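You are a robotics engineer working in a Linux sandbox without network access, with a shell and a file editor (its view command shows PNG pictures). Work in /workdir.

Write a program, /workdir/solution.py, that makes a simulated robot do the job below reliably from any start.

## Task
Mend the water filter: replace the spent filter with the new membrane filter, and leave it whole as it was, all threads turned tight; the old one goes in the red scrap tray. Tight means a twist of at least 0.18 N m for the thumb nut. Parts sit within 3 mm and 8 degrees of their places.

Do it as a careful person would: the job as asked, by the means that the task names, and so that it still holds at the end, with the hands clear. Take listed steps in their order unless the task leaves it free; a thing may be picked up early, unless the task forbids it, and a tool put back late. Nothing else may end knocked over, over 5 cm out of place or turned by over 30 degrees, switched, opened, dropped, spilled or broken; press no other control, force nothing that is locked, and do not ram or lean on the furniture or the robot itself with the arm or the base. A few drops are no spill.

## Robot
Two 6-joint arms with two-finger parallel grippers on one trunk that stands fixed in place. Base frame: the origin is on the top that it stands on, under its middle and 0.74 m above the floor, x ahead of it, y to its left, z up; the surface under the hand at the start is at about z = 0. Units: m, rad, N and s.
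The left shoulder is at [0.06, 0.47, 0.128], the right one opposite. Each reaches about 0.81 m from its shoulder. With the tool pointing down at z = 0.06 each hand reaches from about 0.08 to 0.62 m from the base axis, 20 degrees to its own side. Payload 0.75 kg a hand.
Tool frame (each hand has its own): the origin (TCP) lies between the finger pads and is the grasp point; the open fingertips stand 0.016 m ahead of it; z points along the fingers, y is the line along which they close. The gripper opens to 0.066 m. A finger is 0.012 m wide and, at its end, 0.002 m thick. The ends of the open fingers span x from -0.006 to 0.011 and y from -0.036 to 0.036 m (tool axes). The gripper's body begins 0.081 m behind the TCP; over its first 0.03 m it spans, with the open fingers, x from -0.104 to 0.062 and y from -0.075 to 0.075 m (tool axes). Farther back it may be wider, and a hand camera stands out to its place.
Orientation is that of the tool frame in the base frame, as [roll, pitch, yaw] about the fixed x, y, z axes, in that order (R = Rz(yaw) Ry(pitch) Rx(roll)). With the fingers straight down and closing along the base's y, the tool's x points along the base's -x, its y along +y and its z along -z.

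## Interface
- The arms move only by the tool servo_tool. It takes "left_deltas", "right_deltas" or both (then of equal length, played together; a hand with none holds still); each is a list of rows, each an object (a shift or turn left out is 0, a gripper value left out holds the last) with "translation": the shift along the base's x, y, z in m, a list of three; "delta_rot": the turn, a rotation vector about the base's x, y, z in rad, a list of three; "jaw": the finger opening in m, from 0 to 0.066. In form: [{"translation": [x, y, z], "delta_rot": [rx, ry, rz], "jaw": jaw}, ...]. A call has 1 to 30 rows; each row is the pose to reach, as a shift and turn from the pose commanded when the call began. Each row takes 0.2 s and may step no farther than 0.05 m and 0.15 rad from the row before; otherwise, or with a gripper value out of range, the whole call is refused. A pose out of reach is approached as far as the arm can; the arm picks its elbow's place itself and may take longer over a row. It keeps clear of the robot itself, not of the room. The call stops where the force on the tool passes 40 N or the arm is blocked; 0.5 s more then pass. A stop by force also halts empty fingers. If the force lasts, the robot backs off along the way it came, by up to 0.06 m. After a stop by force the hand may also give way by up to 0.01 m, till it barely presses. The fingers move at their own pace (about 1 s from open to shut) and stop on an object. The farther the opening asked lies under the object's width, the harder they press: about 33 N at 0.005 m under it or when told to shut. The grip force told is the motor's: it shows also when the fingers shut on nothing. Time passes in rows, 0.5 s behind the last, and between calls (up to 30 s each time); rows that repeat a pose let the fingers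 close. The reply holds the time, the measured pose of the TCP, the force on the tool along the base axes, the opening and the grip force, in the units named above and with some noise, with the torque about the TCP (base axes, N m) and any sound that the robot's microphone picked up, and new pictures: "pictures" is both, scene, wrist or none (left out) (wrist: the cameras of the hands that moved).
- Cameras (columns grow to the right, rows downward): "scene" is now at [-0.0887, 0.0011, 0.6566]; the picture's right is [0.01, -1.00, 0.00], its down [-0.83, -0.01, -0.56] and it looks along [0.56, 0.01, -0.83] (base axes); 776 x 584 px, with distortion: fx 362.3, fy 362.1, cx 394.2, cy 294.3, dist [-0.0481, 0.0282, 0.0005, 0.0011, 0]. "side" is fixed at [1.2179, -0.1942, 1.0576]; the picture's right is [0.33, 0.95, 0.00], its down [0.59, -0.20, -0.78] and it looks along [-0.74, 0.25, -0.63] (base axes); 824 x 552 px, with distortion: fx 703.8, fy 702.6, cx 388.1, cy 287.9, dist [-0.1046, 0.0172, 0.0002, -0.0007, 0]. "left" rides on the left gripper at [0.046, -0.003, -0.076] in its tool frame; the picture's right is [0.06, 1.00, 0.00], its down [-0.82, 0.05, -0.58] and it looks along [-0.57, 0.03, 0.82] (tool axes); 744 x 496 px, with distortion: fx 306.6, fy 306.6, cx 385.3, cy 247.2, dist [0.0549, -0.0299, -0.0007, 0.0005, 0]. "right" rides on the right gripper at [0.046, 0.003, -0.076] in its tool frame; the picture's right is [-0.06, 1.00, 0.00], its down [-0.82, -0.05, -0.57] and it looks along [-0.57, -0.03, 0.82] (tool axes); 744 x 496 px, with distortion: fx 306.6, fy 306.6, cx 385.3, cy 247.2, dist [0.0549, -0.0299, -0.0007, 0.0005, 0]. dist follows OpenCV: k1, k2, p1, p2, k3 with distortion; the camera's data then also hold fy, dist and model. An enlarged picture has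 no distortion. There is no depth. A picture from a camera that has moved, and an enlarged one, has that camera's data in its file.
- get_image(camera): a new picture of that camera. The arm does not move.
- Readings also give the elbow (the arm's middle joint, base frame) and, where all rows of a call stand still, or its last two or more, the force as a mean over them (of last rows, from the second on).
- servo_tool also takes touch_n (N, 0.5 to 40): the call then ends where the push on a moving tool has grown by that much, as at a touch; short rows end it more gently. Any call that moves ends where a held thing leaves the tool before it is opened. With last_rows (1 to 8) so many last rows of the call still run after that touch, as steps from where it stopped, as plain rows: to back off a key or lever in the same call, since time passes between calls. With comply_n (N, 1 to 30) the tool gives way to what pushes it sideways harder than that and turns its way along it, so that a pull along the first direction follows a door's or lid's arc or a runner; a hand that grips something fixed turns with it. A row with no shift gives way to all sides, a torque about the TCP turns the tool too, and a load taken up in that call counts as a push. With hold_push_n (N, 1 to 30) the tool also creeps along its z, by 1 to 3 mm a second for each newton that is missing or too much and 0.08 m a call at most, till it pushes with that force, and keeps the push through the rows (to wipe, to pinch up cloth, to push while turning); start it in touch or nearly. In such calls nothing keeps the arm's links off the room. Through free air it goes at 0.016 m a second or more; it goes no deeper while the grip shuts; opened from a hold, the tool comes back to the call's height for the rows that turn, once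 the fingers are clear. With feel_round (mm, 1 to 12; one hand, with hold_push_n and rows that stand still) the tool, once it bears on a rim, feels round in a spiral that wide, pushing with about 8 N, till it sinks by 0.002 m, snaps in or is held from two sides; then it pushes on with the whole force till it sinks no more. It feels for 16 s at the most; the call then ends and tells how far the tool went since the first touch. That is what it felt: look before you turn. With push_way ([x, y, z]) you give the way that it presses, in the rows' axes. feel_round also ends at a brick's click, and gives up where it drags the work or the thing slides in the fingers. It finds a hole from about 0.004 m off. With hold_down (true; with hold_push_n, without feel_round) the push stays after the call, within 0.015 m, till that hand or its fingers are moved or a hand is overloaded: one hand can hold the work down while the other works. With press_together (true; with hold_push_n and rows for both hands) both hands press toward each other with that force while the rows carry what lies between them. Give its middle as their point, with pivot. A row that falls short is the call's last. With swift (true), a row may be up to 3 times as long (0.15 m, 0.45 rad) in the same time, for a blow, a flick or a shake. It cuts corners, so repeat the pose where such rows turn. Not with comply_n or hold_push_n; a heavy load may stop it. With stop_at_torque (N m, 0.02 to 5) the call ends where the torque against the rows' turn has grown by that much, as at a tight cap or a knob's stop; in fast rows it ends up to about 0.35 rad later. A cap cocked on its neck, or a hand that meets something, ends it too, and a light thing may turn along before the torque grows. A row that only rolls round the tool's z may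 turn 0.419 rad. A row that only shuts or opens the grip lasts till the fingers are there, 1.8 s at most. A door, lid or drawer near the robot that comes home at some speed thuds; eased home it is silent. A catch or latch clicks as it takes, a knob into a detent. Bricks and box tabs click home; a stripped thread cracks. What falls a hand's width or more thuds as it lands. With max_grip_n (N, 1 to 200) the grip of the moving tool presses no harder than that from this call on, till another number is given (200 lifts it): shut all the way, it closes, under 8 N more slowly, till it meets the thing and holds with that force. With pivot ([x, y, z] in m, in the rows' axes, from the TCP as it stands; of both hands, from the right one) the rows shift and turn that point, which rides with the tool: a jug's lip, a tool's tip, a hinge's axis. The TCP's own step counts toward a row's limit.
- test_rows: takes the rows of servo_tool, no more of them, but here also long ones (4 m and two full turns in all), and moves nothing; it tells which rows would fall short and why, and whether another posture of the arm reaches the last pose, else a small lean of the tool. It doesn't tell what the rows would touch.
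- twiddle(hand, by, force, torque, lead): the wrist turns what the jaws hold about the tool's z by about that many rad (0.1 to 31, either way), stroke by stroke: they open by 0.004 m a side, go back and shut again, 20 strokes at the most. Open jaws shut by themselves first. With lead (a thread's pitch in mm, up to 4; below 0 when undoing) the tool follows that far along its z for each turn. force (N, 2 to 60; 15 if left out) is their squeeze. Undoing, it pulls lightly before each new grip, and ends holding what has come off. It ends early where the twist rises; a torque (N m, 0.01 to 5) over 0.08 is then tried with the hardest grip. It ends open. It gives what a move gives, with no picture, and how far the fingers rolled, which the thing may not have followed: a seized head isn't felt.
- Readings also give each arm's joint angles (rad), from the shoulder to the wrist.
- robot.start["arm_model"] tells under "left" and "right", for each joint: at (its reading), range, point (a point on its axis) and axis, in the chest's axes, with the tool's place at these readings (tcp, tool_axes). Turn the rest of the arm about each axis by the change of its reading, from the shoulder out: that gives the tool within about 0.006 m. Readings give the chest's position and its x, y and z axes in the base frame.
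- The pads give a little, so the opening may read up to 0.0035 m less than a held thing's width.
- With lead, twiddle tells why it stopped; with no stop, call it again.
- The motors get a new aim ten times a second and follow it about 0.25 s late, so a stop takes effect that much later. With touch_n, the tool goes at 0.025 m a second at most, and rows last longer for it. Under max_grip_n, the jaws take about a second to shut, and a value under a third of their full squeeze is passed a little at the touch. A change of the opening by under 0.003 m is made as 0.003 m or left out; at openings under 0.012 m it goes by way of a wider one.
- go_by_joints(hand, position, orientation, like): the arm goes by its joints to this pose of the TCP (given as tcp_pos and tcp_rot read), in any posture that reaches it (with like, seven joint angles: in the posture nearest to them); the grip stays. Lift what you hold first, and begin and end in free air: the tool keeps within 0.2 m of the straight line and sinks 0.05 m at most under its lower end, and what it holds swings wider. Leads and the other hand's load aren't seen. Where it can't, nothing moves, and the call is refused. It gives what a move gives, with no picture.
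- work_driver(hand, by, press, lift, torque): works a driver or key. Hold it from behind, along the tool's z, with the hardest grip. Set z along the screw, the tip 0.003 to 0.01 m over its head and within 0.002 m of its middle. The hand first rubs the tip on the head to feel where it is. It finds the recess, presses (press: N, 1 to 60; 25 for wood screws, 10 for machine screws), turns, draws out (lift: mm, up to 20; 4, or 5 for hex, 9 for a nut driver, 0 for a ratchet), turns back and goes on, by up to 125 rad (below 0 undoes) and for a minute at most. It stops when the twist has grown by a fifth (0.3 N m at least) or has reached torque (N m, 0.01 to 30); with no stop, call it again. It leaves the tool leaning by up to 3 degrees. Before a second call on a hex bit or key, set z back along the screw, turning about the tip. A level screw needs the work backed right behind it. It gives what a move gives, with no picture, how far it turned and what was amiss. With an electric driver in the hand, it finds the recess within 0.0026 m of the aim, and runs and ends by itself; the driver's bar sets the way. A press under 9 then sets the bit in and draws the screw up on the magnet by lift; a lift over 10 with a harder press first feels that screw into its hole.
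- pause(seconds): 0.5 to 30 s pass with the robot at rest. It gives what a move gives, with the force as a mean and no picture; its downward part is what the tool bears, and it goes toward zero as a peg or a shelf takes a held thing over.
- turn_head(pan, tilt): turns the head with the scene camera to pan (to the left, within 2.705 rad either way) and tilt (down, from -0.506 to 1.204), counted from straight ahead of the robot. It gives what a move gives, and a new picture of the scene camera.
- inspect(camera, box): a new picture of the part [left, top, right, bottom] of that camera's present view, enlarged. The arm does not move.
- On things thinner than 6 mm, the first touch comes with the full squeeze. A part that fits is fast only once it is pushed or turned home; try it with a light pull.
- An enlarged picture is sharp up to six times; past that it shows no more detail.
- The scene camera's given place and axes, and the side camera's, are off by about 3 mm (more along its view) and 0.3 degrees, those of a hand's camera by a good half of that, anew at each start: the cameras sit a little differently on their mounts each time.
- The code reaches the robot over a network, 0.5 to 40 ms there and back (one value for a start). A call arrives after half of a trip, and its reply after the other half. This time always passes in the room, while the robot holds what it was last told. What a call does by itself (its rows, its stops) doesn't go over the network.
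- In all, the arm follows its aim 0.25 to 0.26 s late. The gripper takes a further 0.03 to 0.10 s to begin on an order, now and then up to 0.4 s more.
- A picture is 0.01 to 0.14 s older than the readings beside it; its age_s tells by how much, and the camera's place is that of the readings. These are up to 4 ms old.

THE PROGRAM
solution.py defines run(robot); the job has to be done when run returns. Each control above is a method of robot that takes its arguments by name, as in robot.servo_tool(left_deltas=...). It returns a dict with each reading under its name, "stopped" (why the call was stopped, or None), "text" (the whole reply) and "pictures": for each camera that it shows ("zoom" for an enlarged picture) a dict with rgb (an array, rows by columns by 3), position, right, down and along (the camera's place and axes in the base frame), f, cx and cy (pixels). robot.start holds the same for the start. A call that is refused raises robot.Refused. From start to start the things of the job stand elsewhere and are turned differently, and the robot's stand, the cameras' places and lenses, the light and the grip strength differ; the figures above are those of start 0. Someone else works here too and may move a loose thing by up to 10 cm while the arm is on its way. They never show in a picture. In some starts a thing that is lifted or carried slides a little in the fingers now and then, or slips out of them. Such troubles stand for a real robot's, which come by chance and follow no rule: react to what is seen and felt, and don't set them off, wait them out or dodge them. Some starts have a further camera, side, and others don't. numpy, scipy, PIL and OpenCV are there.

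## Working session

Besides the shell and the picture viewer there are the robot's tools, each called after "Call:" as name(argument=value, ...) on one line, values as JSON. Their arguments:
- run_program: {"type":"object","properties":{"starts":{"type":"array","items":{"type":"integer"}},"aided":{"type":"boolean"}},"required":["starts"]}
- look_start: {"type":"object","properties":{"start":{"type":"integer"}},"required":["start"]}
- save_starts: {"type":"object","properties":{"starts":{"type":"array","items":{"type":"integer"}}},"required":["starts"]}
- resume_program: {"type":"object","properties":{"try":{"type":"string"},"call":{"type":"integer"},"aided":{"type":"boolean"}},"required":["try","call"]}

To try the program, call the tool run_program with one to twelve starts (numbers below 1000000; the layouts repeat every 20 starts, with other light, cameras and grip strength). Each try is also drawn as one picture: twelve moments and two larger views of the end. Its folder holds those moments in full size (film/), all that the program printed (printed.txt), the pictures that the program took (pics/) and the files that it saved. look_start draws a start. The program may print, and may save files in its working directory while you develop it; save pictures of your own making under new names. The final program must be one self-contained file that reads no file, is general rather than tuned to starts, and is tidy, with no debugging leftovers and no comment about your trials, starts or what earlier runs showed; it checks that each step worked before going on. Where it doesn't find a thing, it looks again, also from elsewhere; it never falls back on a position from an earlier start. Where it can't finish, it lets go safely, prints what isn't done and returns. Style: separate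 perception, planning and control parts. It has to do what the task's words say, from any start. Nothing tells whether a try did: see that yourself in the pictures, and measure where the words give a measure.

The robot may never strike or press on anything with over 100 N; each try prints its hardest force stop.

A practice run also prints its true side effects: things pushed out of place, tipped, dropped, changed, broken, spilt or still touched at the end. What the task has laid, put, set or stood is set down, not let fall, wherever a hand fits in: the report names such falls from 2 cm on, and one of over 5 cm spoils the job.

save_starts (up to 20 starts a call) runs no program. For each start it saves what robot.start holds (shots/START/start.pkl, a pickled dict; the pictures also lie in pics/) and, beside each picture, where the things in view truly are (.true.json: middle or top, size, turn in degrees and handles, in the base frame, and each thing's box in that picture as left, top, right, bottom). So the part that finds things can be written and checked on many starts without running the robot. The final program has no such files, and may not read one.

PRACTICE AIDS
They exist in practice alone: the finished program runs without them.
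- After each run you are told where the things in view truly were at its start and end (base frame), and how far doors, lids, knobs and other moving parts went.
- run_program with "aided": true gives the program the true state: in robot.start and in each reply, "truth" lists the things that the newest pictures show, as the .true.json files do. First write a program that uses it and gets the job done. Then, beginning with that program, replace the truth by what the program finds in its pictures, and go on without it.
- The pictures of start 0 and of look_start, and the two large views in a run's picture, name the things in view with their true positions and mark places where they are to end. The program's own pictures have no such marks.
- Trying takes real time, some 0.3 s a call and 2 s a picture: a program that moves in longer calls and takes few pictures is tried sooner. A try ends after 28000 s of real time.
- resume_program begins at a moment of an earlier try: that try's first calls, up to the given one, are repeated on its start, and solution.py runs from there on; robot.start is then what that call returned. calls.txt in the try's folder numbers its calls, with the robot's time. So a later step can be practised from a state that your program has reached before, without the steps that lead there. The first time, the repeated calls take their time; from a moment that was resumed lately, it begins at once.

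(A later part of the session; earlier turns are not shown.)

```bash
cd /workdir && cat src/h_job.py; ls runs
```

```text
# ======================================================================================
# The job
# ======================================================================================

UNDO_PULL, THREAD_PUSH = 3.0, 2.0
RUNNING_GRIP = 12.0
TIGHT_TWIST = 0.30


class Job:
    def __init__(self, robot):
        self.robot = robot
        self.scene = Scene()
        self.hands = {side: Hand(robot, side, self.scene) for side in SIDES}
        self.bar_room = []

    def steps(self):
        return [("look the kit over", self.prepare, ()),
                ("pull the right pipe link off", self.pull_link, ("right",)),
                ("pull the left pipe link off", self.pull_link, ("left",)),
                ("unscrew the left thumb nut", self.unscrew_nut, ("left",)),
                ("unscrew the right thumb nut", self.unscrew_nut, ("right",)),
                ("lift the clamp bar off", self.lift_bar, ()),
                ("put the spent filter in the scrap tray", self.scrap_filter, ()),
                ("put the new filter in", self.fit_filter, ()),
                ("put the clamp bar back", self.fit_bar, ()),
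                ("screw the right thumb nut on", self.screw_nut, ("right",)),
                ("tighten the right thumb nut", self.tighten_nut, ("right",)),
                ("screw the left thumb nut on", self.screw_nut, ("left",)),
                ("tighten the left thumb nut", self.tighten_nut, ("left",)),
                ("push the left pipe link on", self.fit_link, ("left",)),
                ("push the right pipe link on", self.fit_link, ("right",)),
                ("clear the hands", self.clear_hands, ())]

    def use(self, side):
        """The hand of this side, with the other one out of its way."""
        self.hands["left" if side == "right" else "right"].rest()
        return self.hands[side]

    def clear_hands(self):
        for hand in self.hands.values():
            hand.rest()

    def overview(self):
        return View(self.robot.get_image(camera="scene")["pictures"]["scene"])

    def prepare(self):
        scene = self.scene
        if not scene.survey(self.overview()):
            raise Trouble("the rack is not seen")
        for hand in self.hands.values():
            hand.calibrate()
            hand.arm.anchor()
            hand.rest()
            hand.look()
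        view = self.overview()
        scene.register(view)
        for part in (scene.tray, scene.fresh):
            if not scene.find(view, part, scene.board.place[:3, 3], 0.42):
                raise Trouble(f"the {part.name} is not seen")
        scene.read_label(view)
        planner = self.hands["right"].planner
        grip = planner.grip(scene.bar, [scene.bar.place], np.pi / 2, 0.06)
        self.bar_room = [scene.bar.stand_in(planner.parking(scene.bar, grip))]

    def park(self, hand):
        scene, part = self.scene, hand.held
        if part.round:
            hand.hold = hand.hold @ upright((0, 0, 0), heading_of(hand.arm.pose) - yaw_of(hand.where()))
        taken = [scene.spent.stand_in(scene.tray.place)] + self.bar_room * (part is not scene.bar)
        hand.set_down(hand.planner.parking(part, inverse(hand.hold), taken))

    def pull_link(self, side):
        hand, link = self.use(side), self.scene.links[side]
        hand.take(link, hand.planner.grip(link, [link.place], -hand.arm.sign * np.pi / 2))
        seated = hand.where()
        self.scene.rack_doubt = 2 * MM
        for force in (4, 7, 10, 13, 16):
            hand.arm.push(force * EZ)
            hand.check()
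            if hand.where()[2, 3] > seated[2, 3] + 0.006:
                break
        else:
            raise Trouble(f"the {link.name} does not come off")
        hand.arm.move(raised(seated, 0.035) @ inverse(hand.hold))
        hand.look()
        self.park(hand)

    def over_stud(self, side, height):
        """The tool's pose on the stud's axis, with the pads at a nut that is this high; the roll stays."""
        place = (*self.scene.studs[side].place[:2, 3], height + self.scene.nuts[side].grasp.height)
        return pose(place, pointing_down(heading_of(self.hands[side].arm.pose))) @ pose(-EZ * PAD[2])

    def wind_back(self, side, clockwise):
        """Turns the open fingers round the nut to where the next stroke begins, and centres them."""
        hand, nut = self.hands[side], self.scene.nuts[side]
        hand.arm.roll(hand.arm.sign * (1 if clockwise else -1) * ROLL_RANGE)
        hand.steer(lambda: self.over_stud(side, nut.place[2, 3]), EZ * PAD[2], tolerance(1.0, 1.5, 1.5, 20), nut)

    def reach_nut(self, side):
        hand, nut = self.use(side), self.scene.nuts[side]
        grip = pose(EZ * nut.grasp.height, pointing_down(-yaw_of(nut.place))) @ pose(-EZ * PAD[2])
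        hand.surround(nut, grip)
        return hand, nut

    def unscrew_nut(self, side):
        hand, nut = self.reach_nut(side)
        arm = hand.arm
        for _ in range(24):
            self.wind_back(side, clockwise=False)
            hand.close_on(nut)
            before = hand.where()[2, 3]
            arm.roll(arm.sign * ROLL_RANGE, UNDO_PULL * EZ)
            hand.check()
            hand.press(5 * EZ, 0.006)
            if hand.where()[2, 3] > before + 0.006:
                break
            hand.open(FITTED)
            nut.place = upright((*self.scene.studs[side].place[:2, 3], before + THREAD_LEAD * ROLL_RANGE / np.pi))
        else:
            raise Trouble(f"the {nut.name} does not come off")
        arm.move(self.over_stud(side, STUD_TOP + 0.025))
        hand.look()
        self.park(hand)

    def draw_out(self, hand, height):
        """Lifts the held part straight out of its seat, and makes sure that it comes."""
        start = hand.where()
        self.scene.rack_doubt = 2 * MM
        for rise in np.linspace(0, height, 4)[1:]:
            hand.arm.move(raised(start, rise) @ inverse(hand.hold), 0.03, free=False)
            hand.check()
            if hand.where()[2, 3] < start[2, 3] + rise - 0.009:
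                raise Trouble(f"the {hand.held.name} is stuck")
        hand.look()

    def lift_bar(self):
        hand, bar = self.use("right"), self.scene.bar
        hand.take(bar, hand.planner.grip(bar, [bar.place], np.pi / 2, 0.06))
        self.draw_out(hand, 0.045)
        self.park(hand)

    def scrap_filter(self):
        hand, spent, tray = self.use("left"), self.scene.spent, self.scene.tray
        hand.take(spent, hand.planner.grip(spent, [spent.place], -np.pi / 3))
        self.draw_out(hand, 0.04)
        hand.set_down(upright(tray.place[:3, 3] + EZ * TRAY_FLOOR, yaw_of(spent.place)))

    def insert(self, hand, place, entry, point, within, force, *parts):
        """Lines the held part up over its seat, place(), and lets it down into it. It begins to enter
        at the height 'entry' above the seat."""
        depth = lambda: hand.where()[2, 3] - place()[2, 3]
        hand.carry(raised(place(), entry + 0.03))
        hand.look(*parts)
        for aside in np.array([(0, 0), (0, 0), (1, 0), (-1, 0), (0, 1), (0, -1)]) * MM:
            above = lambda: shifted(place(), (*aside, entry + 0.0025))
            hand.arm.move(above() @ inverse(hand.hold), free=depth() > entry)
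            hand.line_up(above, point, within, *parts)
            self.scene.rack_doubt = 1 * MM
            for _ in range(12):
                before = depth()
                hand.arm.push(-force * EZ)
                hand.check()
                if before - depth() < 0.7 * MM:
                    break
                if 0.003 < depth() < entry - 0.004:
                    hand.arm.move(raised(place(), max(depth() - 0.008, 0.002)) @ inverse(hand.hold), free=False)
            if depth() < entry - 0.003:
                return
        raise Trouble(f"the {hand.held.name} does not go in")

    def fit_filter(self):
        scene, hand = self.scene, self.use("right")
        fresh = scene.fresh
        hand.take(fresh, hand.planner.grip(fresh, [fresh.place, scene.seat_of(fresh)], 0.0, 0.055))
        hand.lift(0.045, free=False)
        hand.look()
        self.insert(hand, lambda: scene.seat_of(fresh), BASE_TOP - FOOT_Z, np.zeros(3), tolerance(1.0, 1.5, 0.7, 1.5), 3)
        hand.open(FITTED)
        hand.retreat()
        hand.look(fresh)

    def fit_bar(self):
        scene, hand = self.scene, self.use("right")
        bar, studs = scene.bar, list(scene.studs.values())
        place = lambda: across(studs[0].place[:3, 3], studs[1].place[:3, 3], BAR_Z)
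        hand.take(bar, hand.planner.grip(bar, [bar.place, place()], np.pi / 2, 0.06))
        hand.lift(0.045, free=False)
        hand.look()
        self.insert(hand, place, STUD_TOP - BAR_Z, np.zeros(3), tolerance(0.6, 1.5, 0.5, 0.3), 3)
        hand.open(FITTED)
        hand.retreat()
        hand.look(bar)

    def screw_nut(self, side):
        scene, hand = self.scene, self.use(side)
        nut, stud, arm = scene.nuts[side], scene.studs[side], hand.arm
        nut.place = upright(nut.place[:3, 3])
        hand.take(nut, hand.planner.grip(nut, [nut.place], 0.0, leans=[0]) @ pose(EX * PAD[0]))
        hand.lift(0.045, free=False)
        place = lambda height: upright((*stud.place[:2, 3], height), yaw_of(hand.where()))
        hand.carry(shifted(place(STUD_TOP + 0.03), -0.03 * EX))
        hand.look(stud)
        hand.carry(place(STUD_TOP + 0.02))
        arm.roll(arm.sign * ROLL_RANGE)
        hand.look()
        arm.move(place(STUD_TOP + 0.002) @ inverse(hand.hold))
        hand.line_up(lambda: place(STUD_TOP + 0.002), np.zeros(3), tolerance(0.5, 1.5, 0.8, 20))
        hand.press(-3 * EZ, 0.02)
        for _ in range(24):
            arm.grip(0, RUNNING_GRIP)
            arm.roll(-arm.sign * ROLL_RANGE, -THREAD_PUSH * EZ, stop_at_torque=0.1)
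            stopped = arm.stopped
            hand.open(FITTED)
            nut.place = upright((*stud.place[:2, 3], nut.place[2, 3]))
            if stopped and nut.place[2, 3] < NUT_Z + 0.002:
                return
            self.wind_back(side, clockwise=True)
            hand.close_on(nut, RUNNING_GRIP)
        raise Trouble(f"the {nut.name} does not run down")

    def tighten_nut(self, side):
        hand, nut = self.hands[side], self.scene.nuts[side]
        arm = hand.arm
        self.wind_back(side, clockwise=True)
        hand.close_on(nut)
        for _ in range(60):
            arm.play([arm.aim - np.eye(6)[ROLL] * arm.sign * 0.015])
            twist = (arm.sign * (arm.joints - arm.aim)[ROLL] - arm.lag.friction[ROLL]) * STIFFNESS[ROLL]
            if twist > TIGHT_TWIST:
                break
        hand.open(FITTED)
        hand.retreat()
        hand.look(nut)

    def fit_link(self, side):
        scene, hand = self.scene, self.use(side)
        link = scene.links[side]
        pair = scene.in_slots()[:2] if side == "left" else scene.in_slots()[2:]
        place = lambda: across(*(apply(part.place, EZ * FILTER_HEIGHT) for part in pair), LINK_Z)
        hand.take(link, hand.planner.grip(link, [link.place, place()], -hand.arm.sign * np.pi / 2))
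        hand.lift(0.045, free=False)
        hand.look()
        self.insert(hand, place, FOOT_Z + FILTER_HEIGHT - LINK_Z, np.zeros(3), tolerance(0.6, 1.5, 0.8, 0.7), 3, *pair)
        for force in (6, 10, 14, 18, 23, 28):
            hand.arm.push(-force * EZ)
            if hand.arm.heard:
                break
        hand.open(FITTED)
        hand.retreat()
        hand.look(link)

002_start0
003_start0
004_start0
004_start1
004_start4
005_start0
005_start1
005_start4
006_start0
006_start1
006_start2
006_start3
007_start0
007_start1
007_start4
007_start8
008_start0
008_start1
008_start11
008_start16
008_start2
008_start4
008_start5
008_start8
```

```bash
cd /workdir && awk '/===== 7/,0' runs/008_start1/trace.txt | cut -c1-260
```

```text
#263 t388 ===== 7 put the new filter in
#264 t392 l go [-28.2 373.0 300.5] miss [-1.5 0.5 -0.5][-0.1 -0.2 0.1] q [ 0.56 -0.48  1.79 -0.04  1.8   0.58] lean 0
#265 t394 r go [-7.2 -260.8 200.9] miss [0.2 0.3 0.1][0.2 -0.0 -0.2] q [ 0.8  -0.21  1.9  -0.05  1.49  0.89] lean 0
#266 t394 r look True 0.92/523 corr [0.1 0.0 -0.8][0.1 0.0 0.0] | new filter err[-0.3 -0.1 -0.5] z9.0 tilt 0.0/0 yaw -7.7/0 0.99/110;
#267 t395 r move [-6.5 -260.6 178.2] miss [-0.4 0.4 -0.2][0.2 -0.0 -0.1]
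#268 t395 r look True 0.94/528 corr [-0.1 -0.0 0.2][0.0 0.0 0.1] | new filter err[-0.2 -0.2 -0.5] z9.0 tilt 0.0/0 yaw -7.7/0 0.99/127;
#268 t395 r settle [-0.3 0.3 -0.4][0.2 -0.1 -0.1] -> [-0.3 0.3 -0.4][0.2 -0.1 -0.1]
#269 t397 r move [-6.1 -260.2 156.6] miss [-0.9 0.1 -0.6][0.2 -0.0 0.1]
#270 t398 r settle [-0.9 0.1 -0.6][0.2 -0.0 0.1] -> [-0.1 0.8 -0.0][0.3 -0.1 0.1]
#272 t400 r grip (0, 200.0) moved [0.6 -0.3 -0.1][-0.1 -0.0 -0.0] w 0.0152
#273 t402 r move [-6.2 -260.4 199.9] miss [-0.1 -0.8 1.0][-0.1 0.1 0.0]
#274 t402 r look True 0.90/370 corr [0.1 -0.3 -0.4][-0.0 -0.0 0.0] | new filter err[0.2 -0.5 -0.8] z52.7 tilt 0.3/0 yaw -7.7/0 0.77/78; hold [-0.0 0.3 -0.1][-0.1 0.1 -0.0]
#275 t407 r go [3.6 -31.2 217.5] miss [-0.7 -0.2 1.5][0.0 0.1 0.1] q [ 1.12  0.49  0.91 -0.06  1.78  1.09] lean 1
#276 t407 r look True 0.87/676 corr [-0.4 -0.0 -0.2][0.1 -0.0 -0.0] | new filter err[-0.5 0.3 -0.0] z70.5 tilt 0.2/0 yaw -0.3/7 0.73/65; hold [-0.1 0.3 -0.0][-0.1 0.0 -0.0]
#277 t409 r move [3.0 -31.5 188.3] miss [-0.1 0.1 3.3][0.3 -0.2 0.1]
#278 t409 r look True 0.84/563 corr [-0.0 0.1 0.1][0.0 -0.1 -0.0] | new filter err[-0.3 -0.1 -0.1] z41.4 tilt 0.5/0 yaw -0.3/7 0.89/90; hold [0.6 0.5 0.1][-0.2 0.4 -0.0]
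#283 t414 r settle [0.9 0.4 3.3][0.1 -0.5 0.0] -> [-0.3 -0.3 0.1][-0.1 -0.2 0.1]
#284 t415 r push -3.0 moved [0.3 0.4 -4.3][-0.5 0.2 0.0] [4.0 -30.9 187.3] F [1.  1.  2.1] w 0.0152
#285 t416 r push -3.0 moved [0.2 0.9 -6.1][-0.6 0.3 0.1] [4.2 -30.0 181.2] F [-2.6 -6.2 -2.2] w 0.0152
#286 t417 r move [3.3 -31.5 173.5] miss [-0.6 0.1 -0.2][0.0 -0.1 -0.0]
#287 t418 r push -3.0 moved [0.2 0.3 -3.5][-0.4 0.1 -0.1] [3.6 -31.1 169.9] F [-5.1 -9.1 -1.2] w 0.0152
#288 t419 r push -3.0 moved [0.1 0.1 -0.0][0.0 -0.0 0.0] [3.7 -31.0 169.9] F [ -6.1 -13.9   0.6] w 0.0152
#290 t421 r grip (0.032,) moved [0.0 0.0 0.9][0.1 0.1 0.0] w 0.0323
#291 t422 r move [3.8 -31.0 218.0] miss [-0.2 -0.1 -2.1][-0.1 0.2 0.2]
#292 t422 r look True 0.90/827 corr [-0.0 0.1 -0.2][0.1 -0.0 0.0] | new filter err[-0.6 0.4 -0.5] z23.0 tilt 0.3/0 yaw -0.3/7 0.92/104;
#293 t424 checkpoint 8
#293 t424 ===== 8 put the clamp bar back
#295 t432 r go [-119.5 -29.0 74.2] miss [0.6 0.2 -0.7][0.0 -0.2 0.1] q [ 1.37  0.39  1.56 -0.05  1.23 -0.24] lean 0
#296 t432 r look True 0.86/755 corr [-0.5 -0.2 0.9][0.2 0.1 0.1] | clamp bar err[-0.5 -0.7 -0.5] z9.0 tilt 0.0/0 yaw 0.1/0 0.99/391;
#297 t433 r move [-119.9 -29.3 37.5] miss [-0.8 0.2 0.6][0.3 0.1 -0.1]
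#298 t433 r look True 0.88/738 corr [-0.4 -0.1 0.2][-0.0 0.0 0.0] | clamp bar err[-0.4 -0.5 -0.5] z9.0 tilt 0.0/0 yaw 0.2/0 0.96/448;
#298 t433 r settle [-0.3 0.5 0.4][0.3 0.1 -0.0] -> [-0.3 0.5 0.4][0.3 0.1 -0.0]
#299 t434 r move [-121.4 -28.4 28.9] miss [-0.3 -0.5 -0.4][0.2 0.1 -0.1]
#299 t434 r settle [-0.3 -0.4 -0.4][0.2 0.1 -0.1] -> [-0.3 -0.4 -0.4][0.2 0.1 -0.1]
#301 t437 r grip (0, 200.0) moved [0.2 -0.7 -0.1][-0.1 0.1 -0.1] w 0.0376
#302 t439 r move [-120.7 -28.8 72.6] miss [-0.5 -0.3 1.3][0.3 -0.0 0.1]
#303 t439 r look True 0.74/278 corr [0.3 0.0 0.4][0.0 -0.0 0.0] | clamp bar err[-0.2 -0.4 -0.5] z53.0 tilt 0.5/0 yaw 0.0/0 0.98/447; hold [0.1 0.1 0.2][-0.4 -0.0 0.1]
#304 t443 r go [1.0 2.6 223.7] miss [-1.0 -0.2 2.3][0.2 -0.1 -0.0] q [ 1.16  0.69  0.54 -0.06  1.95 -0.45] lean 1
#305 t443 r look True 0.96/267 corr [-0.3 -0.1 -0.3][-0.0 0.1 -0.2] | clamp bar err[-0.4 0.9 -0.1] z203.4 tilt 0.3/0 yaw -0.5/0 0.91/415; hold [0.1 0.1 0.1][-0.5 -0.0 0.1]
#306 t445 r move [0.2 2.5 197.3] miss [-0.2 0.0 1.2][0.2 -0.3 0.2]
#307 t445 r look True 0.91/284 corr [0.3 -0.0 0.2][-0.0 -0.1 0.0] | clamp bar err[-0.6 -0.1 -0.0] z177.4 tilt 0.6/0 yaw -0.5/0 0.87/395; hold [0.1 0.2 0.2][-0.9 -0.0 0.2]
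#312 t450 r settle [-0.4 0.0 1.1][0.2 -0.6 0.3] -> [-1.2 -1.9 -0.0][-0.2 -0.1 0.0]
#313 t451 r push -3.0 moved [0.2 0.5 -1.9][-0.1 0.0 -0.0] [1.3 4.6 196.7] F [-3.3 -9.6  2.5] w 0.0376
#314 t452 r push -3.0 moved [-0.0 0.0 -0.0][0.0 -0.0 0.0] [1.3 4.6 196.7] F [ 2.9  5.4 15.1] w 0.0376
#315 t453 r move [0.7 3.5 196.6] miss [-0.8 -1.1 2.0][-0.2 0.0 -0.1]
#316 t453 r look True 0.92/281 corr [-0.3 0.0 0.2][0.0 0.1 -0.1] | clamp bar err[-0.4 0.1 0.2] z176.6 tilt 0.0/1 yaw -0.2/0 0.88/393; hold [0.1 0.1 0.3][-0.8 0.2 0.2]
#321 t458 r settle [-0.6 -1.2 1.9][0.0 0.0 -0.0] -> [0.2 -0.5 1.2][0.3 -0.2 -0.1]
#322 t459 r push -3.0 moved [-0.1 0.5 -3.9][-0.3 0.2 0.1] [-0.4 3.5 193.5] F [2.5 4.3 5.2] w 0.0376
#323 t460 r push -3.0 moved [0.0 0.5 -3.9][-0.3 0.2 0.1] [-0.4 4.0 189.5] F [2.2 4.3 5. ] w 0.0376
#324 t461 r move [-0.7 2.8 182.6] miss [0.5 -0.5 -1.0][-0.1 -0.1 -0.2]
#325 t462 r push -3.0 moved [0.2 -0.1 0.2][0.1 -0.1 -0.0] [-0.5 2.8 182.8] F [ -7.  -17.3  -1.9] w 0.0376
#327 t464 r grip (0.0531,) moved [0.4 -0.0 -0.1][-0.0 -0.1 0.0] w 0.0535
#328 t465 r move [0.1 2.7 230.1] miss [-0.2 0.0 -2.4][-0.3 0.2 -0.2]
#329 t465 r look True 0.75/532 corr [0.0 0.3 -0.2][0.0 0.1 -0.1] | clamp bar err[0.9 -0.2 13.0] z161.5 tilt 0.2/0 yaw -0.7/0 0.57/163;
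#330 t467 checkpoint 9
#330 t467 ===== 9 screw the right thumb nut on
#331 t473 r go [31.6 -407.7 67.1] miss [0.3 0.5 -1.6][-0.1 0.6 -0.1] q [ 0.25 -0.18  2.35 -0.05  1.    0.21] lean 1
#332 t473 r look True 0.79/145 corr [-0.0 -0.2 -0.3][-0.0 0.0 -0.0] | right thumb nut:- 0.86/50;
#333 t474 r move [31.7 -406.9 37.1] miss [1.1 0.3 -0.1][0.2 -0.0 0.2]
#334 t474 r look True 0.89/150 corr [-0.0 0.9 0.4][0.0 0.0 -0.0] | right thumb nut:- 0.76/58;
#334 t474 r settle [1.7 -0.2 -0.5][0.1 -0.0 0.2] -> [1.7 -0.2 -0.5][0.1 -0.0 0.2]
#335 t476 r move [32.7 -406.5 20.4] miss [0.7 0.2 0.1][-0.1 -0.1 -0.1]
#335 t476 r settle [0.8 0.2 0.1][-0.1 -0.1 -0.1] -> [0.8 0.2 0.1][-0.1 -0.1 -0.1]
#337 t478 r grip (0, 200.0) moved [0.1 -0.0 -0.1][0.0 -0.1 -0.0] w 0.0281
#338 t480 r move [33.4 -406.0 65.7] miss [-0.6 -0.6 -0.3][-0.1 -0.0 -0.1]
#339 t483 r go [-32.3 -149.5 225.7] miss [-0.1 -0.5 0.6][0.0 -0.0 -0.1] q [ 1.06  0.03  1.56 -0.05  1.6   1.02] lean 0
#340 t483 r look True 0.81/513 corr [0.6 -0.6 -0.3][0.1 0.1 -0.0] | right stud:- 0.00/0; right thumb nut err[0.8 -0.5 -1.1] z205.4 tilt 0.1/0 0.75/45; hold [-0.2 -0.1 -0.3][-0.0 -0.1 0.0]
#341 t484 r go [-2.4 -149.6 216.5] miss [0.2 -0.3 -0.4][-0.0 0.2 0.1] q [ 1.    0.08  1.52 -0.05  1.58  0.96] lean 0
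#342 t487 r roll -2.90 at -2.890 moved [-0.7 -0.3 0.2] [-3.1 -149.9 216.7] Tz 0.0 w 0.0281
#343 t487 r look True 0.77/503 corr [0.3 0.9 0.3][-0.2 -0.0 -0.1] | right thumb nut err[-0.8 -0.2 -0.6] z196.9 tilt 0.3/1 0.80/49; hold [-0.2 -0.2 -0.3][-0.0 -0.1 0.0]
#344 t489 r move [-0.5 -150.1 197.1] miss [-0.2 0.5 0.9][0.1 0.0 -0.2]
#345 t489 r look True 0.70/464 corr [-0.2 0.1 0.1][0.0 -0.0 0.1] | right thumb nut err[-0.6 -0.1 -0.4] z177.1 tilt 0.1/0 0.80/53; hold [-0.2 -0.0 -0.3][-0.1 -0.0 0.0]
#345 t489 r settle [0.2 0.4 0.9][0.1 0.1 -0.0] -> [0.2 0.4 0.9][0.1 0.1 -0.0]
#346 t490 r push -3.0 moved [0.0 0.4 -2.1][-0.2 0.1 0.0] [-0.9 -149.5 195.0] F [-2.  -4.2  2.2] w 0.0281
#347 t491 r push -3.0 moved [0.0 0.5 -0.6][0.1 0.1 -0.1] [-0.9 -149.0 194.5] F [-1.4 -0.4  8.6] w 0.0281
#349 t493 r grip (0, 12.0) moved [0.2 -0.0 0.1][0.0 0.0 -0.0] w 0.0284
#350 t499 r roll 2.90 at 2.895 moved [0.0 -0.0 -3.8] [-0.7 -149.1 190.8] Tz 0.01 w 0.0284
#352 t500 r grip (0.045200000000000004,) moved [0.0 -0.2 0.3][0.0 0.0 0.1] w 0.0455
#353 t504 r roll -2.90 at -2.883 moved [-0.2 0.3 0.4] [-0.8 -149.0 191.4] Tz -0.03 w 0.0455
#354 t504 r look True 0.64/509 corr [-0.0 0.4 0.3][-0.1 -0.1 0.0] | right thumb nut err[-0.6 -1.8 6.1] z170.6 tilt 0.0/0 0.10/9;
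#355 t505 r settle [-0.5 -1.4 -0.6][0.8 -0.1 0.0] -> [0.0 -0.2 -0.3][0.6 0.0 -0.2]
#357 t508 r grip (0, 12.0) moved [-0.4 0.8 0.6][0.1 -0.1 0.1] w 0.0284
#359 t509 r grip (0, 12.0) moved [0.0 -0.0 0.1][0.0 0.0 -0.1] w 0.0284
#360 t514 r roll 2.90 at 2.889 moved [0.2 -0.4 -1.7] [-1.7 -149.3 190.4] Tz 0.05 w 0.0284
#362 t516 r grip (0.045200000000000004,) moved [-0.1 0.1 -0.0][0.0 -0.0 0.0] w 0.0455
#363 t520 r roll -2.90 at -2.884 moved [-0.1 0.2 0.4] [-1.8 -148.9 190.7] Tz -0.06 w 0.0455
#364 t520 r look True 0.64/507 corr [0.1 0.3 0.2][-0.1 -0.0 0.0] | right thumb nut err[-0.6 -1.8 5.4] z168.9 tilt 0.0/0 0.11/10;
#365 t521 r settle [0.4 -1.4 -1.6][0.8 0.1 0.0] -> [0.2 -0.5 -0.5][0.6 0.1 0.0]
#367 t523 r grip (0, 12.0) moved [-0.7 0.6 0.0][0.2 -0.1 -0.1] w 0.0287
#369 t525 r grip (0, 12.0) moved [-0.0 -0.0 -0.0][-0.0 -0.0 -0.0] w 0.0284
#370 t530 r roll 2.90 at 2.886 moved [0.6 -0.6 -1.4] [-1.7 -149.5 188.4] Tz 0.07 w 0.0284
#372 t532 r grip (0.045200000000000004,) moved [-0.2 0.1 0.1][0.1 0.0 -0.1] w 0.0455
#373 t535 r roll -2.90 at -2.890 moved [0.3 0.2 -0.2] [-1.6 -149.1 188.3] Tz -0.02 w 0.0455
#374 t535 r look True 0.64/508 corr [-0.1 0.4 0.1][-0.1 -0.1 -0.1] | right thumb nut err[-0.7 -2.0 4.8] z167.3 tilt 0.0/0 0.11/10;
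#375 t536 r settle [0.2 -1.4 -0.6][0.5 0.5 0.0] -> [-0.2 0.3 -0.6][0.7 0.1 0.2]
#377 t539 r grip (0, 12.0) moved [-1.5 1.2 0.1][0.3 0.2 -0.0] w 0.0287
#379 t540 r grip (0, 12.0) moved [-0.0 0.1 0.1][0.0 -0.0 0.0] w 0.0287
#380 t545 r roll 2.90 at 2.889 moved [1.0 -0.8 -1.3] [-1.6 -149.8 187.3] Tz 0.07 w 0.0287
#382 t547 r grip (0.045200000000000004,) moved [-0.1 0.1 -0.1][-0.0 0.1 -0.2] w 0.0455
#383 t551 r roll -2.90 at -2.885 moved [-0.0 0.6 0.2] [-1.7 -149.1 187.4] Tz -0.01 w 0.0455
#384 t551 r look True 0.65/518 corr [-0.2 0.2 0.2][-0.1 -0.0 0.1] | right thumb nut err[-0.6 -2.0 4.6] z166.1 tilt 0.0/0 0.12/10;
#385 t552 r settle [0.8 -1.0 -1.0][0.3 -0.1 0.0] -> [0.3 -0.6 -1.1][0.2 -0.2 0.0]
#387 t555 r grip (0, 12.0) moved [-0.7 0.5 0.0][0.2 0.2 -0.0] w 0.0284
#389 t556 r grip (0, 12.0) moved [0.0 -0.0 -0.0][0.0 -0.0 -0.0] w 0.0284
#390 t561 r roll 2.90 at 2.885 moved [0.8 -0.4 -1.3] [-1.4 -149.3 186.4] Tz 0.09 w 0.0284
#392 t563 r grip (0.045200000000000004,) moved [-0.2 0.1 -0.1][0.0 0.1 -0.2] w 0.0455
#393 t566 r roll -2.90 at -2.887 moved [-0.4 0.8 0.0] [-2.0 -148.3 186.3] Tz -0.04 w 0.0455
#394 t566 r look True 0.67/502 corr [-0.1 0.1 0.2][-0.0 -0.0 0.1] | right thumb nut err[-0.3 -2.0 4.2] z164.7 tilt 0.0/0 0.04/2;
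#395 t568 r settle [1.0 -1.7 -1.3][-0.1 -0.5 -0.0] -> [0.1 -0.9 -1.3][0.1 -0.3 -0.2]
#397 t570 r grip (0, 12.0) moved [-0.5 0.8 0.0][0.1 -0.1 0.0] w 0.0284
#399 t572 r grip (0, 12.0) moved [0.0 -0.0 -0.0][0.0 -0.0 -0.0] w 0.0284
#400 t576 r roll 2.90 at 2.890 moved [0.5 -0.4 -1.8] [-1.2 -148.7 184.8] Tz 0.07 w 0.0284
#402 t578 r grip (0.045200000000000004,) moved [0.4 -0.1 0.2][0.0 -0.1 -0.1] w 0.0455
#403 t582 r roll -2.90 at -2.894 moved [0.4 0.5 0.3] [-0.4 -148.4 185.3] Tz -0.04 w 0.0455
#404 t582 r look True 0.65/505 corr [-0.1 0.2 0.1][-0.1 -0.0 0.0] | right thumb nut err[-0.4 -1.9 3.4] z162.9 tilt 0.0/0 0.04/2;
#407 t584 r settle [-0.8 -1.8 -2.0][0.0 0.2 -0.0] -> [-0.6 -0.4 -0.3][0.1 0.4 -0.2]
#409 t587 r grip (0, 12.0) moved [-0.7 1.3 -0.3][0.3 0.1 0.0] w 0.0284
#411 t589 r grip (0, 12.0) moved [0.0 -0.0 0.1][0.0 0.0 -0.1] w 0.0284
#412 t594 r roll 2.90 at 2.888 moved [0.2 -0.3 -1.4] [-1.1 -148.6 182.1] Tz 0.08 w 0.0284
#414 t596 r grip (0.045200000000000004,) moved [0.0 0.2 0.0][0.1 -0.0 -0.3] w 0.0455
#415 t599 r roll -2.90 at -2.885 moved [0.8 1.4 0.2] [-0.3 -147.0 182.3] Tz 0.0 w 0.0455
#416 t599 r look True 0.66/502 corr [-0.2 0.1 -0.0][-0.1 -0.1 -0.1] | right thumb nut err[-0.4 -1.9 3.1] z161.6 tilt 0.0/0 0.02/1;
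#418 t601 r settle [-0.7 -3.2 -0.2][-0.3 0.5 -0.0] -> [0.1 -0.3 -0.3][0.1 -0.1 0.3]
#420 t604 r grip (0, 12.0) moved [-0.8 1.0 0.3][0.1 0.1 0.1] w 0.0287
#422 t606 r grip (0, 12.0) moved [0.0 -0.0 -0.1][0.0 0.0 0.0] w 0.0284
#423 t611 r roll 2.90 at 2.880 moved [1.6 1.9 -3.4] [-0.4 -146.8 179.2] Tz 0.11 w 0.0287
#425 t612 r grip (0.045200000000000004,) moved [0.1 -0.0 -0.1][0.0 0.0 -0.1] w 0.0455
#426 t616 r roll -2.90 at -2.888 moved [0.1 0.2 0.3] [-0.2 -146.5 179.4] Tz 0.02 w 0.0455
#427 t616 r look True 0.66/534 corr [-0.2 0.3 0.1][-0.1 -0.1 -0.1] | right thumb nut err[-0.4 -1.8 0.6] z158.1 tilt 0.0/0 0.04/2;
#428 t617 r settle [-0.7 -3.7 -0.9][0.1 0.1 0.0] -> [-0.7 -0.4 0.6][0.4 -0.1 -0.1]
#430 t620 r grip (0, 12.0) moved [-0.7 1.4 0.2][0.2 -0.0 0.1] w 0.0284
#432 t622 r grip (0, 12.0) moved [-0.1 -0.0 0.0][-0.0 0.0 0.0] w 0.0284
#433 t626 r roll 2.90 at 2.888 moved [3.1 6.9 -3.5] [1.8 -141.3 174.8] Tz 0.16 w 0.0205
#435 t628 r grip (0.045200000000000004,) moved [0.6 0.2 0.1][0.1 -0.3 -0.3] w 0.0452
#436 t631 r roll -2.90 at -2.854 moved [0.8 -6.9 10.0] [3.2 -148.0 184.9] Tz -0.68 w 0.0465
#437 t631 r look False 0.45/383 corr [0.0 0.0 0.0][0.0 0.0 0.0] | right thumb nut err[-43.4 8.2 -8.9] z154.6 tilt 0.0/12 0.00/0;
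#442 t636 r settle [-4.6 -2.1 -9.8][-0.9 1.3 -0.0] -> [4.9 -2.4 -6.8][-0.9 0.1 2.1]
#443 t636 r look False 0.45/360 corr [0.0 0.0 0.0][0.0 0.0 0.0] | right thumb nut err[-33.4 7.2 -7.9] z154.6 tilt 0.0/9 0.00/0;
#447 t641      !! servo_tool stopped in row 2 (right hand): the force on the tool passed its limit at 40 N (the readings are from after the stop); the commanded pose is now the measured one None
#448 t642 r settle [4.9 -2.4 -6.8][-0.9 0.1 0.0] -> [-0.1 -2.7 -8.0][-1.6 0.7 1.3]
#450 t647 r grip (0, 12.0) moved [13.7 -15.3 -0.3][-2.2 -1.1 -1.7] w 0.0
#450 t647 Traceback (most recent call last):
  File "solution.py", line 1891, in dev_run
    try: step(*args)
         ~~~~^^^^^^^
  File "solution.py", line 1773, in screw_nut
    hand.close_on(nut, RUNNING_GRIP)
    ~~~~~~~~~~~~~^^^^^^^^^^^^^^^^^^^
  File "solution.py", line 1862, in g
    r=f(s,*a,**k); after(s,a,k,r,pre); return r
  File "solution.py", line 1498, in close_on
    self.check()
    ~~~~~~~~~~^^
  File "solution.py", line 1462, in check
    raise Missing(part, "is not in the fingers")
<run_path>.Missing: the right thumb nut is not in the fingers
```

```bash
cd /workdir && awk '/===== 8/,0' runs/008_start4/trace.txt | cut -c1-200 | grep -v "grip (0, 12\|grip (0.045"
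```

```text
#306 t429 ===== 8 put the clamp bar back
#308 t437 r go [-122.0 -30.6 74.2] miss [2.1 0.6 -0.7][-0.1 -0.2 -0.1] q [ 1.25  0.27  1.74 -0.05  1.11 -0.35] lean 0
#309 t437 r look True 0.94/807 corr [-0.1 -0.5 0.4][0.1 0.1 0.0] | clamp bar err[-0.6 0.2 -0.5] z9.0 tilt 0.0/0 yaw -0.1/0 0.99/398;
#310 t438 r move [-121.6 -30.9 37.6] miss [0.1 1.1 0.5][-0.1 -0.1 0.2]
#311 t438 r look True 0.95/805 corr [-0.3 -0.1 0.3][0.0 0.0 0.1] | clamp bar err[-0.6 -0.1 -0.5] z9.0 tilt 0.0/0 yaw -0.1/0 0.97/453;
#311 t438 r settle [0.5 1.0 0.2][-0.2 -0.1 0.2] -> [0.5 1.0 0.2][-0.2 -0.1 0.2]
#312 t440 r move [-120.7 -30.0 28.1] miss [-1.6 -0.1 0.4][0.3 0.3 -0.2]
#316 t443 r settle [-1.6 -0.0 0.4][0.3 0.3 -0.2] -> [-0.2 0.5 -0.0][0.5 -0.2 0.1]
#318 t445 r grip (0, 200.0) moved [-0.2 -0.4 0.6][-0.2 0.1 -0.0] w 0.0375
#319 t447 r move [-122.5 -30.8 72.9] miss [0.2 -0.1 1.2][0.4 -0.2 0.1]
#320 t447 r look True 0.85/313 corr [-0.0 -0.1 0.5][0.0 -0.0 0.1] | clamp bar err[0.0 1.1 -0.1] z53.3 tilt 0.7/0 yaw -0.2/0 0.98/451; hold [-0.2 0.1 0.0][-0.4 0.1 0.1]
#321 t451 r go [1.1 1.5 222.7] miss [-1.1 -0.1 3.4][0.1 -0.4 -0.0] q [ 1.04  0.53  0.82 -0.06  1.79 -0.57] lean 1
#322 t451 r look True 0.99/267 corr [-0.1 0.3 0.1][0.1 0.0 -0.0] | clamp bar err[0.2 0.8 0.3] z202.8 tilt 0.3/0 yaw -0.0/0 0.95/437; hold [-0.2 0.0 -0.0][-0.3 0.1 0.0]
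#323 t453 r move [0.4 1.2 198.6] miss [-0.5 0.3 0.0][0.2 -0.2 0.1]
#324 t453 r look True 0.94/281 corr [0.0 0.0 0.1][0.0 0.0 -0.0] | clamp bar err[-0.4 1.2 0.3] z178.8 tilt 0.4/0 yaw -0.3/0 0.88/405; hold [-0.2 0.1 -0.1][-0.3 0.2 0.1]
#324 t453 r settle [-0.3 0.3 -0.3][0.3 -0.3 0.2] -> [-0.3 0.3 -0.3][0.3 -0.3 0.2]
#325 t454 r push -3.0 moved [0.1 -0.5 -2.5][-0.3 0.2 -0.0] [0.6 0.7 196.3] F [ -6.8 -11.9  -1.7] w 0.0375
#326 t455 r push -3.0 moved [0.0 0.1 -0.0][-0.0 0.0 0.0] [0.6 0.8 196.2] F [ -6.6 -12.2  -0.8] w 0.0375
#327 t456 r move [-0.9 -0.2 199.2] miss [0.9 1.6 -0.8][-0.0 0.0 -0.0]
#328 t456 r look True 0.94/275 corr [-0.1 -0.0 0.0][0.0 0.0 -0.0] | clamp bar err[0.3 0.8 -0.1] z179.3 tilt 0.5/1 yaw -0.0/0 0.94/435; hold [-0.2 0.1 -0.1][-0.4 -0.4 0.1]
#330 t458 r settle [1.0 1.6 -0.8][-0.5 -0.0 -0.0] -> [0.3 0.4 -0.1][-0.4 -0.0 -0.0]
#331 t459 r push -3.0 moved [-0.4 0.8 -5.4][-0.5 0.3 -0.0] [-0.7 1.8 193.1] F [0.1 0.5 2.8] w 0.0375
#332 t460 r push -3.0 moved [0.0 0.4 -6.7][-0.8 0.5 -0.0] [-0.7 2.2 186.5] F [-1.3 -3.2  0.3] w 0.0375
#333 t461 r move [-1.1 1.4 179.6] miss [1.1 0.2 -1.1][0.3 -0.1 0.1]
#334 t462 r push -3.0 moved [0.0 0.1 -7.7][-0.8 0.6 -0.0] [-1.1 1.5 171.9] F [ -5.4 -11.5  -3.5] w 0.0375
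#335 t463 r move [-0.8 3.1 170.9] miss [0.8 -1.5 -0.8][0.3 -0.1 0.0]
#336 t464 r push -3.0 moved [0.0 0.1 -2.8][-0.6 0.3 0.1] [-0.8 3.2 168.2] F [-5.4 -9.   2.5] w 0.0375
#337 t466 r push -3.0 moved [0.0 0.1 0.0][-0.2 0.1 0.0] [-0.7 3.4 168.2] F [-2.6 -6.2  6.3] w 0.0375
#339 t467 r grip (0.0531,) moved [-0.4 0.1 3.1][-0.1 -0.0 -0.1] w 0.0535
#340 t469 r move [-0.8 3.7 217.5] miss [-0.4 -0.2 -1.2][0.1 0.1 0.0]
#341 t469 r look True 0.83/680 corr [0.3 0.2 -0.0][0.1 -0.0 -0.0] | clamp bar err[-0.1 0.2 0.3] z148.7 tilt 1.3/0 yaw -0.3/0 0.84/214;
#342 t470 checkpoint 9
#342 t470 ===== 9 screw the right thumb nut on
#343 t476 r go [29.8 -409.0 68.1] miss [-1.0 -1.1 -2.6][0.3 0.3 -0.2] q [ 0.05 -0.08  2.23 -0.06  0.97  0.02] lean 0
#344 t476 r look True 0.61/112 corr [0.0 0.2 -0.1][0.0 0.0 -0.0] | right thumb nut:- 0.85/52;
#345 t478 r move [31.2 -410.0 38.1] miss [-2.0 -0.1 -1.1][0.1 0.3 -0.1]
#346 t478 r look True 0.65/106 corr [-0.0 0.6 0.3][0.0 0.0 -0.0] | right thumb nut:- 0.75/56;
#346 t478 r settle [-2.0 0.0 -1.3][0.0 0.3 -0.0] -> [-2.0 0.0 -1.3][0.0 0.3 -0.0]
#347 t479 r move [31.1 -409.6 22.2] miss [-1.9 0.3 -1.7][0.1 0.3 0.3]
#349 t481 r settle [-1.9 0.3 -1.7][0.1 0.3 0.3] -> [-0.1 0.5 -0.3][0.1 -0.4 0.1]
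#351 t483 r grip (0, 200.0) moved [0.3 -0.2 0.2][-0.1 -0.0 0.2] w 0.028
#352 t485 r move [31.1 -410.7 66.4] miss [-1.3 0.6 -0.5][-0.1 0.4 -0.1]
#353 t488 r go [-30.6 -148.7 228.6] miss [1.4 -1.3 -1.7][-0.3 0.1 -0.2] q [ 0.89 -0.03  1.61 -0.05  1.55  0.84] lean 0
#354 t488 r look True 0.81/527 corr [-0.0 -0.4 -0.2][-0.0 -0.1 -0.0] | right stud:- 0.00/0; right thumb nut err[0.8 0.0 -0.6] z207.9 tilt 0.4/0 0.77/47; hold [0.0 -0.1 -0.5][-0.0 -0.1 0.0]
#355 t490 r go [1.1 -150.5 217.4] miss [-0.7 0.6 -0.9][-0.0 0.1 -0.0] q [ 0.82  0.05  1.56 -0.05  1.54  0.78] lean 0
#356 t492 r roll -2.90 at -2.892 moved [0.0 -0.8 0.2] [1.1 -151.3 217.7] Tz 0.01 w 0.028
#357 t492 r look True 0.73/528 corr [-0.2 0.2 0.8][0.0 -0.0 -0.2] | right thumb nut err[-0.9 0.6 -0.4] z198.1 tilt 0.8/1 0.81/54; hold [0.1 -0.1 -0.5][-0.0 -0.1 0.0]
#358 t494 r move [-0.5 -150.6 199.1] miss [-0.7 0.2 -0.7][-0.1 0.1 -0.1]
#359 t494 r look True 0.73/527 corr [0.1 -0.1 0.1][0.0 -0.0 0.0] | right thumb nut err[-1.1 -0.0 0.4] z178.9 tilt 0.3/0 0.79/53; hold [0.2 -0.1 -0.7][-0.0 0.1 0.0]
#364 t499 r settle [-0.9 0.1 -0.9][-0.2 0.2 -0.0] -> [0.6 -0.0 -0.1][-0.3 -0.4 -0.6]
#365 t500 r push -3.0 moved [0.3 0.8 -2.5][-0.2 0.2 0.0] [-1.3 -149.8 195.9] F [-1.5  0.5  3.9] w 0.028
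#366 t501 r push -3.0 moved [-0.0 -0.2 -0.9][-0.1 0.1 -0.0] [-1.3 -150.0 195.0] F [-5.5 -3.9  7.5] w 0.028
#367 t502 r push -3.0 moved [0.2 0.1 -1.5][-0.2 0.2 0.1] [-1.1 -149.9 193.5] F [-4.7 -2.   5. ] w 0.028
#368 t503 r push -3.0 moved [0.2 -0.1 -2.0][-0.2 0.2 0.1] [-0.9 -150.0 191.5] F [-3.1 -0.1  6.7] w 0.028
#369 t504 r push -3.0 moved [-0.2 -0.1 -1.1][-0.1 0.2 0.1] [-1.1 -150.1 190.4] F [-4.3 -1.4  6. ] w 0.028
#370 t506 r push -3.0 moved [0.1 0.4 -2.3][-0.2 0.2 0.1] [-1.0 -149.7 188.1] F [-3.  -1.7  5.9] w 0.028
#371 t507 r push -3.0 moved [0.2 -0.4 -2.7][-0.3 0.4 0.0] [-0.8 -150.1 185.4] F [-2.3 -0.8  6.9] w 0.028
#372 t508 r push -3.0 moved [0.0 -0.0 -0.0][-0.0 0.0 0.0] [-0.8 -150.1 185.4] F [-5.6 -5.6  7.2] w 0.028
#375 t514      !! servo_tool stopped in row 12 (right hand): the torque grew by the amount asked; the commanded pose is now the measured one None
#375 t514 r roll 2.90 at 0.890 moved [2.2 0.7 -2.8] [1.4 -149.4 182.7] Tz -0.07 w 0.0285
#378 t518 r roll -2.90 at -2.898 moved [-0.2 -0.9 10.1] [2.4 -149.1 192.9] Tz -0.08 w 0.0455
#379 t518 r look True 0.72/631 corr [0.0 -0.1 0.1][-0.1 0.0 -0.1] | right thumb nut err[-1.0 -0.1 -0.8] z163.7 tilt 0.0/0 0.80/70;
#384 t523 r settle [-2.6 -0.5 -8.8][1.3 -1.5 0.0] -> [1.0 0.5 -7.4][1.5 -0.1 -1.8]
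#385 t523 r look True 0.75/621 corr [0.1 -0.1 0.1][0.0 0.0 0.1] | right thumb nut err[-0.9 -0.0 -0.6] z163.9 tilt 0.0/0 0.70/62;
#390 t528 r settle [1.0 0.6 -7.3][1.5 -0.1 0.0] -> [-0.1 -0.6 -3.0][0.4 -0.3 0.2]
#395 t536 r roll 2.90 at 2.892 moved [-1.2 -1.3 -4.1] [-0.6 -150.6 187.9] Tz 0.04 w 0.0288
#398 t541 r roll -2.90 at -2.889 moved [-0.4 1.2 5.9] [-2.0 -147.4 194.6] Tz -0.04 w 0.0455
#399 t541 r look True 0.73/612 corr [-0.2 -0.1 -0.2][-0.1 0.0 -0.1] | right thumb nut err[-0.8 0.1 -1.0] z162.5 tilt 0.0/0 0.73/59;
#401 t543 r settle [1.9 -2.2 -11.4][1.6 0.3 0.0] -> [0.7 0.1 1.3][0.7 -0.3 0.6]
#402 t543 r look True 0.74/618 corr [-0.0 -0.1 0.2][-0.0 -0.0 0.1] | right thumb nut err[-0.6 0.4 -0.4] z163.1 tilt 0.0/0 0.68/67;
#405 t546 r settle [0.7 0.3 1.7][0.7 -0.3 0.0] -> [0.4 -0.7 0.2][0.4 0.0 -0.2]
#410 t556 r roll 2.90 at 2.899 moved [-0.1 -1.2 -4.0] [-0.4 -150.8 179.5] Tz 0.07 w 0.0285
#413 t561 r roll -2.90 at -2.891 moved [-1.3 0.3 -0.1] [-1.8 -149.0 179.3] Tz -0.02 w 0.0455
#414 t561 r look True 0.73/587 corr [-0.5 -0.2 -0.3][-0.1 0.0 -0.1] | right thumb nut err[-1.0 -0.8 -0.4] z161.1 tilt 0.0/0 0.62/60;
#415 t562 r settle [1.7 -0.6 2.6][0.9 0.8 -0.0] -> [0.4 -0.6 1.4][-0.0 0.5 0.5]
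#420 t571 r roll 2.90 at 2.889 moved [-0.3 -1.3 -3.8] [-0.7 -150.9 176.7] Tz 0.07 w 0.0285
#423 t576 r roll -2.90 at -2.888 moved [-1.5 -0.8 4.5] [-1.8 -149.8 181.0] Tz -0.06 w 0.0455
#424 t576 r look True 0.74/602 corr [-0.5 -0.0 -0.2][-0.1 0.1 -0.3] | right thumb nut err[-1.1 -0.7 -1.5] z159.0 tilt 0.0/0 0.56/48;
#425 t577 r settle [1.5 -0.3 -1.3][0.2 1.9 -0.0] -> [0.1 -0.9 1.2][-0.3 1.1 0.5]
#430 t586 r roll 2.90 at 2.896 moved [0.2 -0.7 -2.8] [-0.8 -150.6 176.1] Tz 0.05 w 0.0285
#433 t592 r roll -2.90 at -2.889 moved [-1.2 -1.2 6.5] [-2.5 -150.5 182.5] Tz -0.03 w 0.0455
#434 t592 r look True 0.71/590 corr [-0.3 -0.1 -0.1][-0.0 0.0 -0.3] | right thumb nut err[-0.7 -0.7 -1.8] z157.7 tilt 0.0/0 0.53/42;
#436 t594 r settle [2.2 0.5 -4.1][-0.4 2.4 -0.0] -> [-0.4 -0.3 -0.3][-0.1 0.5 1.4]
#441 t603 r roll 2.90 at 2.896 moved [0.0 -0.6 -3.6] [-0.5 -150.2 174.8] Tz 0.08 w 0.0285
#444 t609 r roll -2.90 at -2.892 moved [-3.0 -1.3 4.5] [-3.1 -150.8 178.7] Tz -0.02 w 0.0455
#445 t609 r look True 0.70/560 corr [-0.4 -0.3 -0.0][-0.0 -0.1 0.0] | right thumb nut err[-0.6 -0.2 -4.2] z154.3 tilt 0.0/0 0.38/20;
#447 t611 r settle [3.4 1.5 -4.0][-0.5 0.9 -0.0] -> [0.2 -0.7 0.1][-0.4 0.5 0.3]
#452 t620      !! servo_tool stopped in row 16 (right hand): the held thing left the tool; the commanded pose is now the measured one None
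#452 t620 r roll 2.90 at 2.728 moved [0.5 -19.6 2.8] [0.2 -169.4 177.4] Tz 0.11 w 0.018
#455 t622 checkpoint 10
#455 t622 ===== 10 tighten the right thumb nut
#456 t626 r roll -2.90 at -2.854 moved [6.8 6.2 8.2] [8.3 -164.3 183.1] Tz -0.39 w 0.0455
#457 t626 r look False 0.49/419 corr [0.0 0.0 0.0][0.0 0.0 0.0] | right thumb nut err[21.4 -0.3 -5.4] z157.1 tilt 0.0/8 0.03/2;
#458 t628 r move [1.2 -148.0 176.5] miss [-1.7 -2.0 1.0][-1.2 1.7 0.7]
#459 t628 r look True 0.75/646 corr [-0.4 -0.4 0.0][0.0 -0.0 -0.0] | right thumb nut err[-0.2 -0.0 0.7] z158.2 tilt 0.0/0 0.63/57;
#464 t632 r settle [-1.2 -1.5 2.1][-1.2 1.7 0.0] -> [-4.4 -4.7 -0.4][-1.4 2.0 0.7]
#466 t635 r grip (0, 200.0) moved [9.3 4.6 0.6][1.7 -2.4 -0.5] w 0.0
#466 t635 Traceback (most recent call last):
  File "solution.py", line 1891, in dev_run
    try: step(*args)
         ~~~~^^^^^^^
  File "solution.py", line 1780, in tighten_nut
    hand.close_on(nut)
    ~~~~~~~~~~~~~^^^^^
  File "solution.py", line 1862, in g
    r=f(s,*a,**k); after(s,a,k,r,pre); return r
  File "solution.py", line 1498, in close_on
    self.check()
    ~~~~~~~~~~^^
  File "solution.py", line 1462, in check
    raise Missing(part, "is not in the fingers")
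<run_path>.Missing: the right thumb nut is not in the fingers
```

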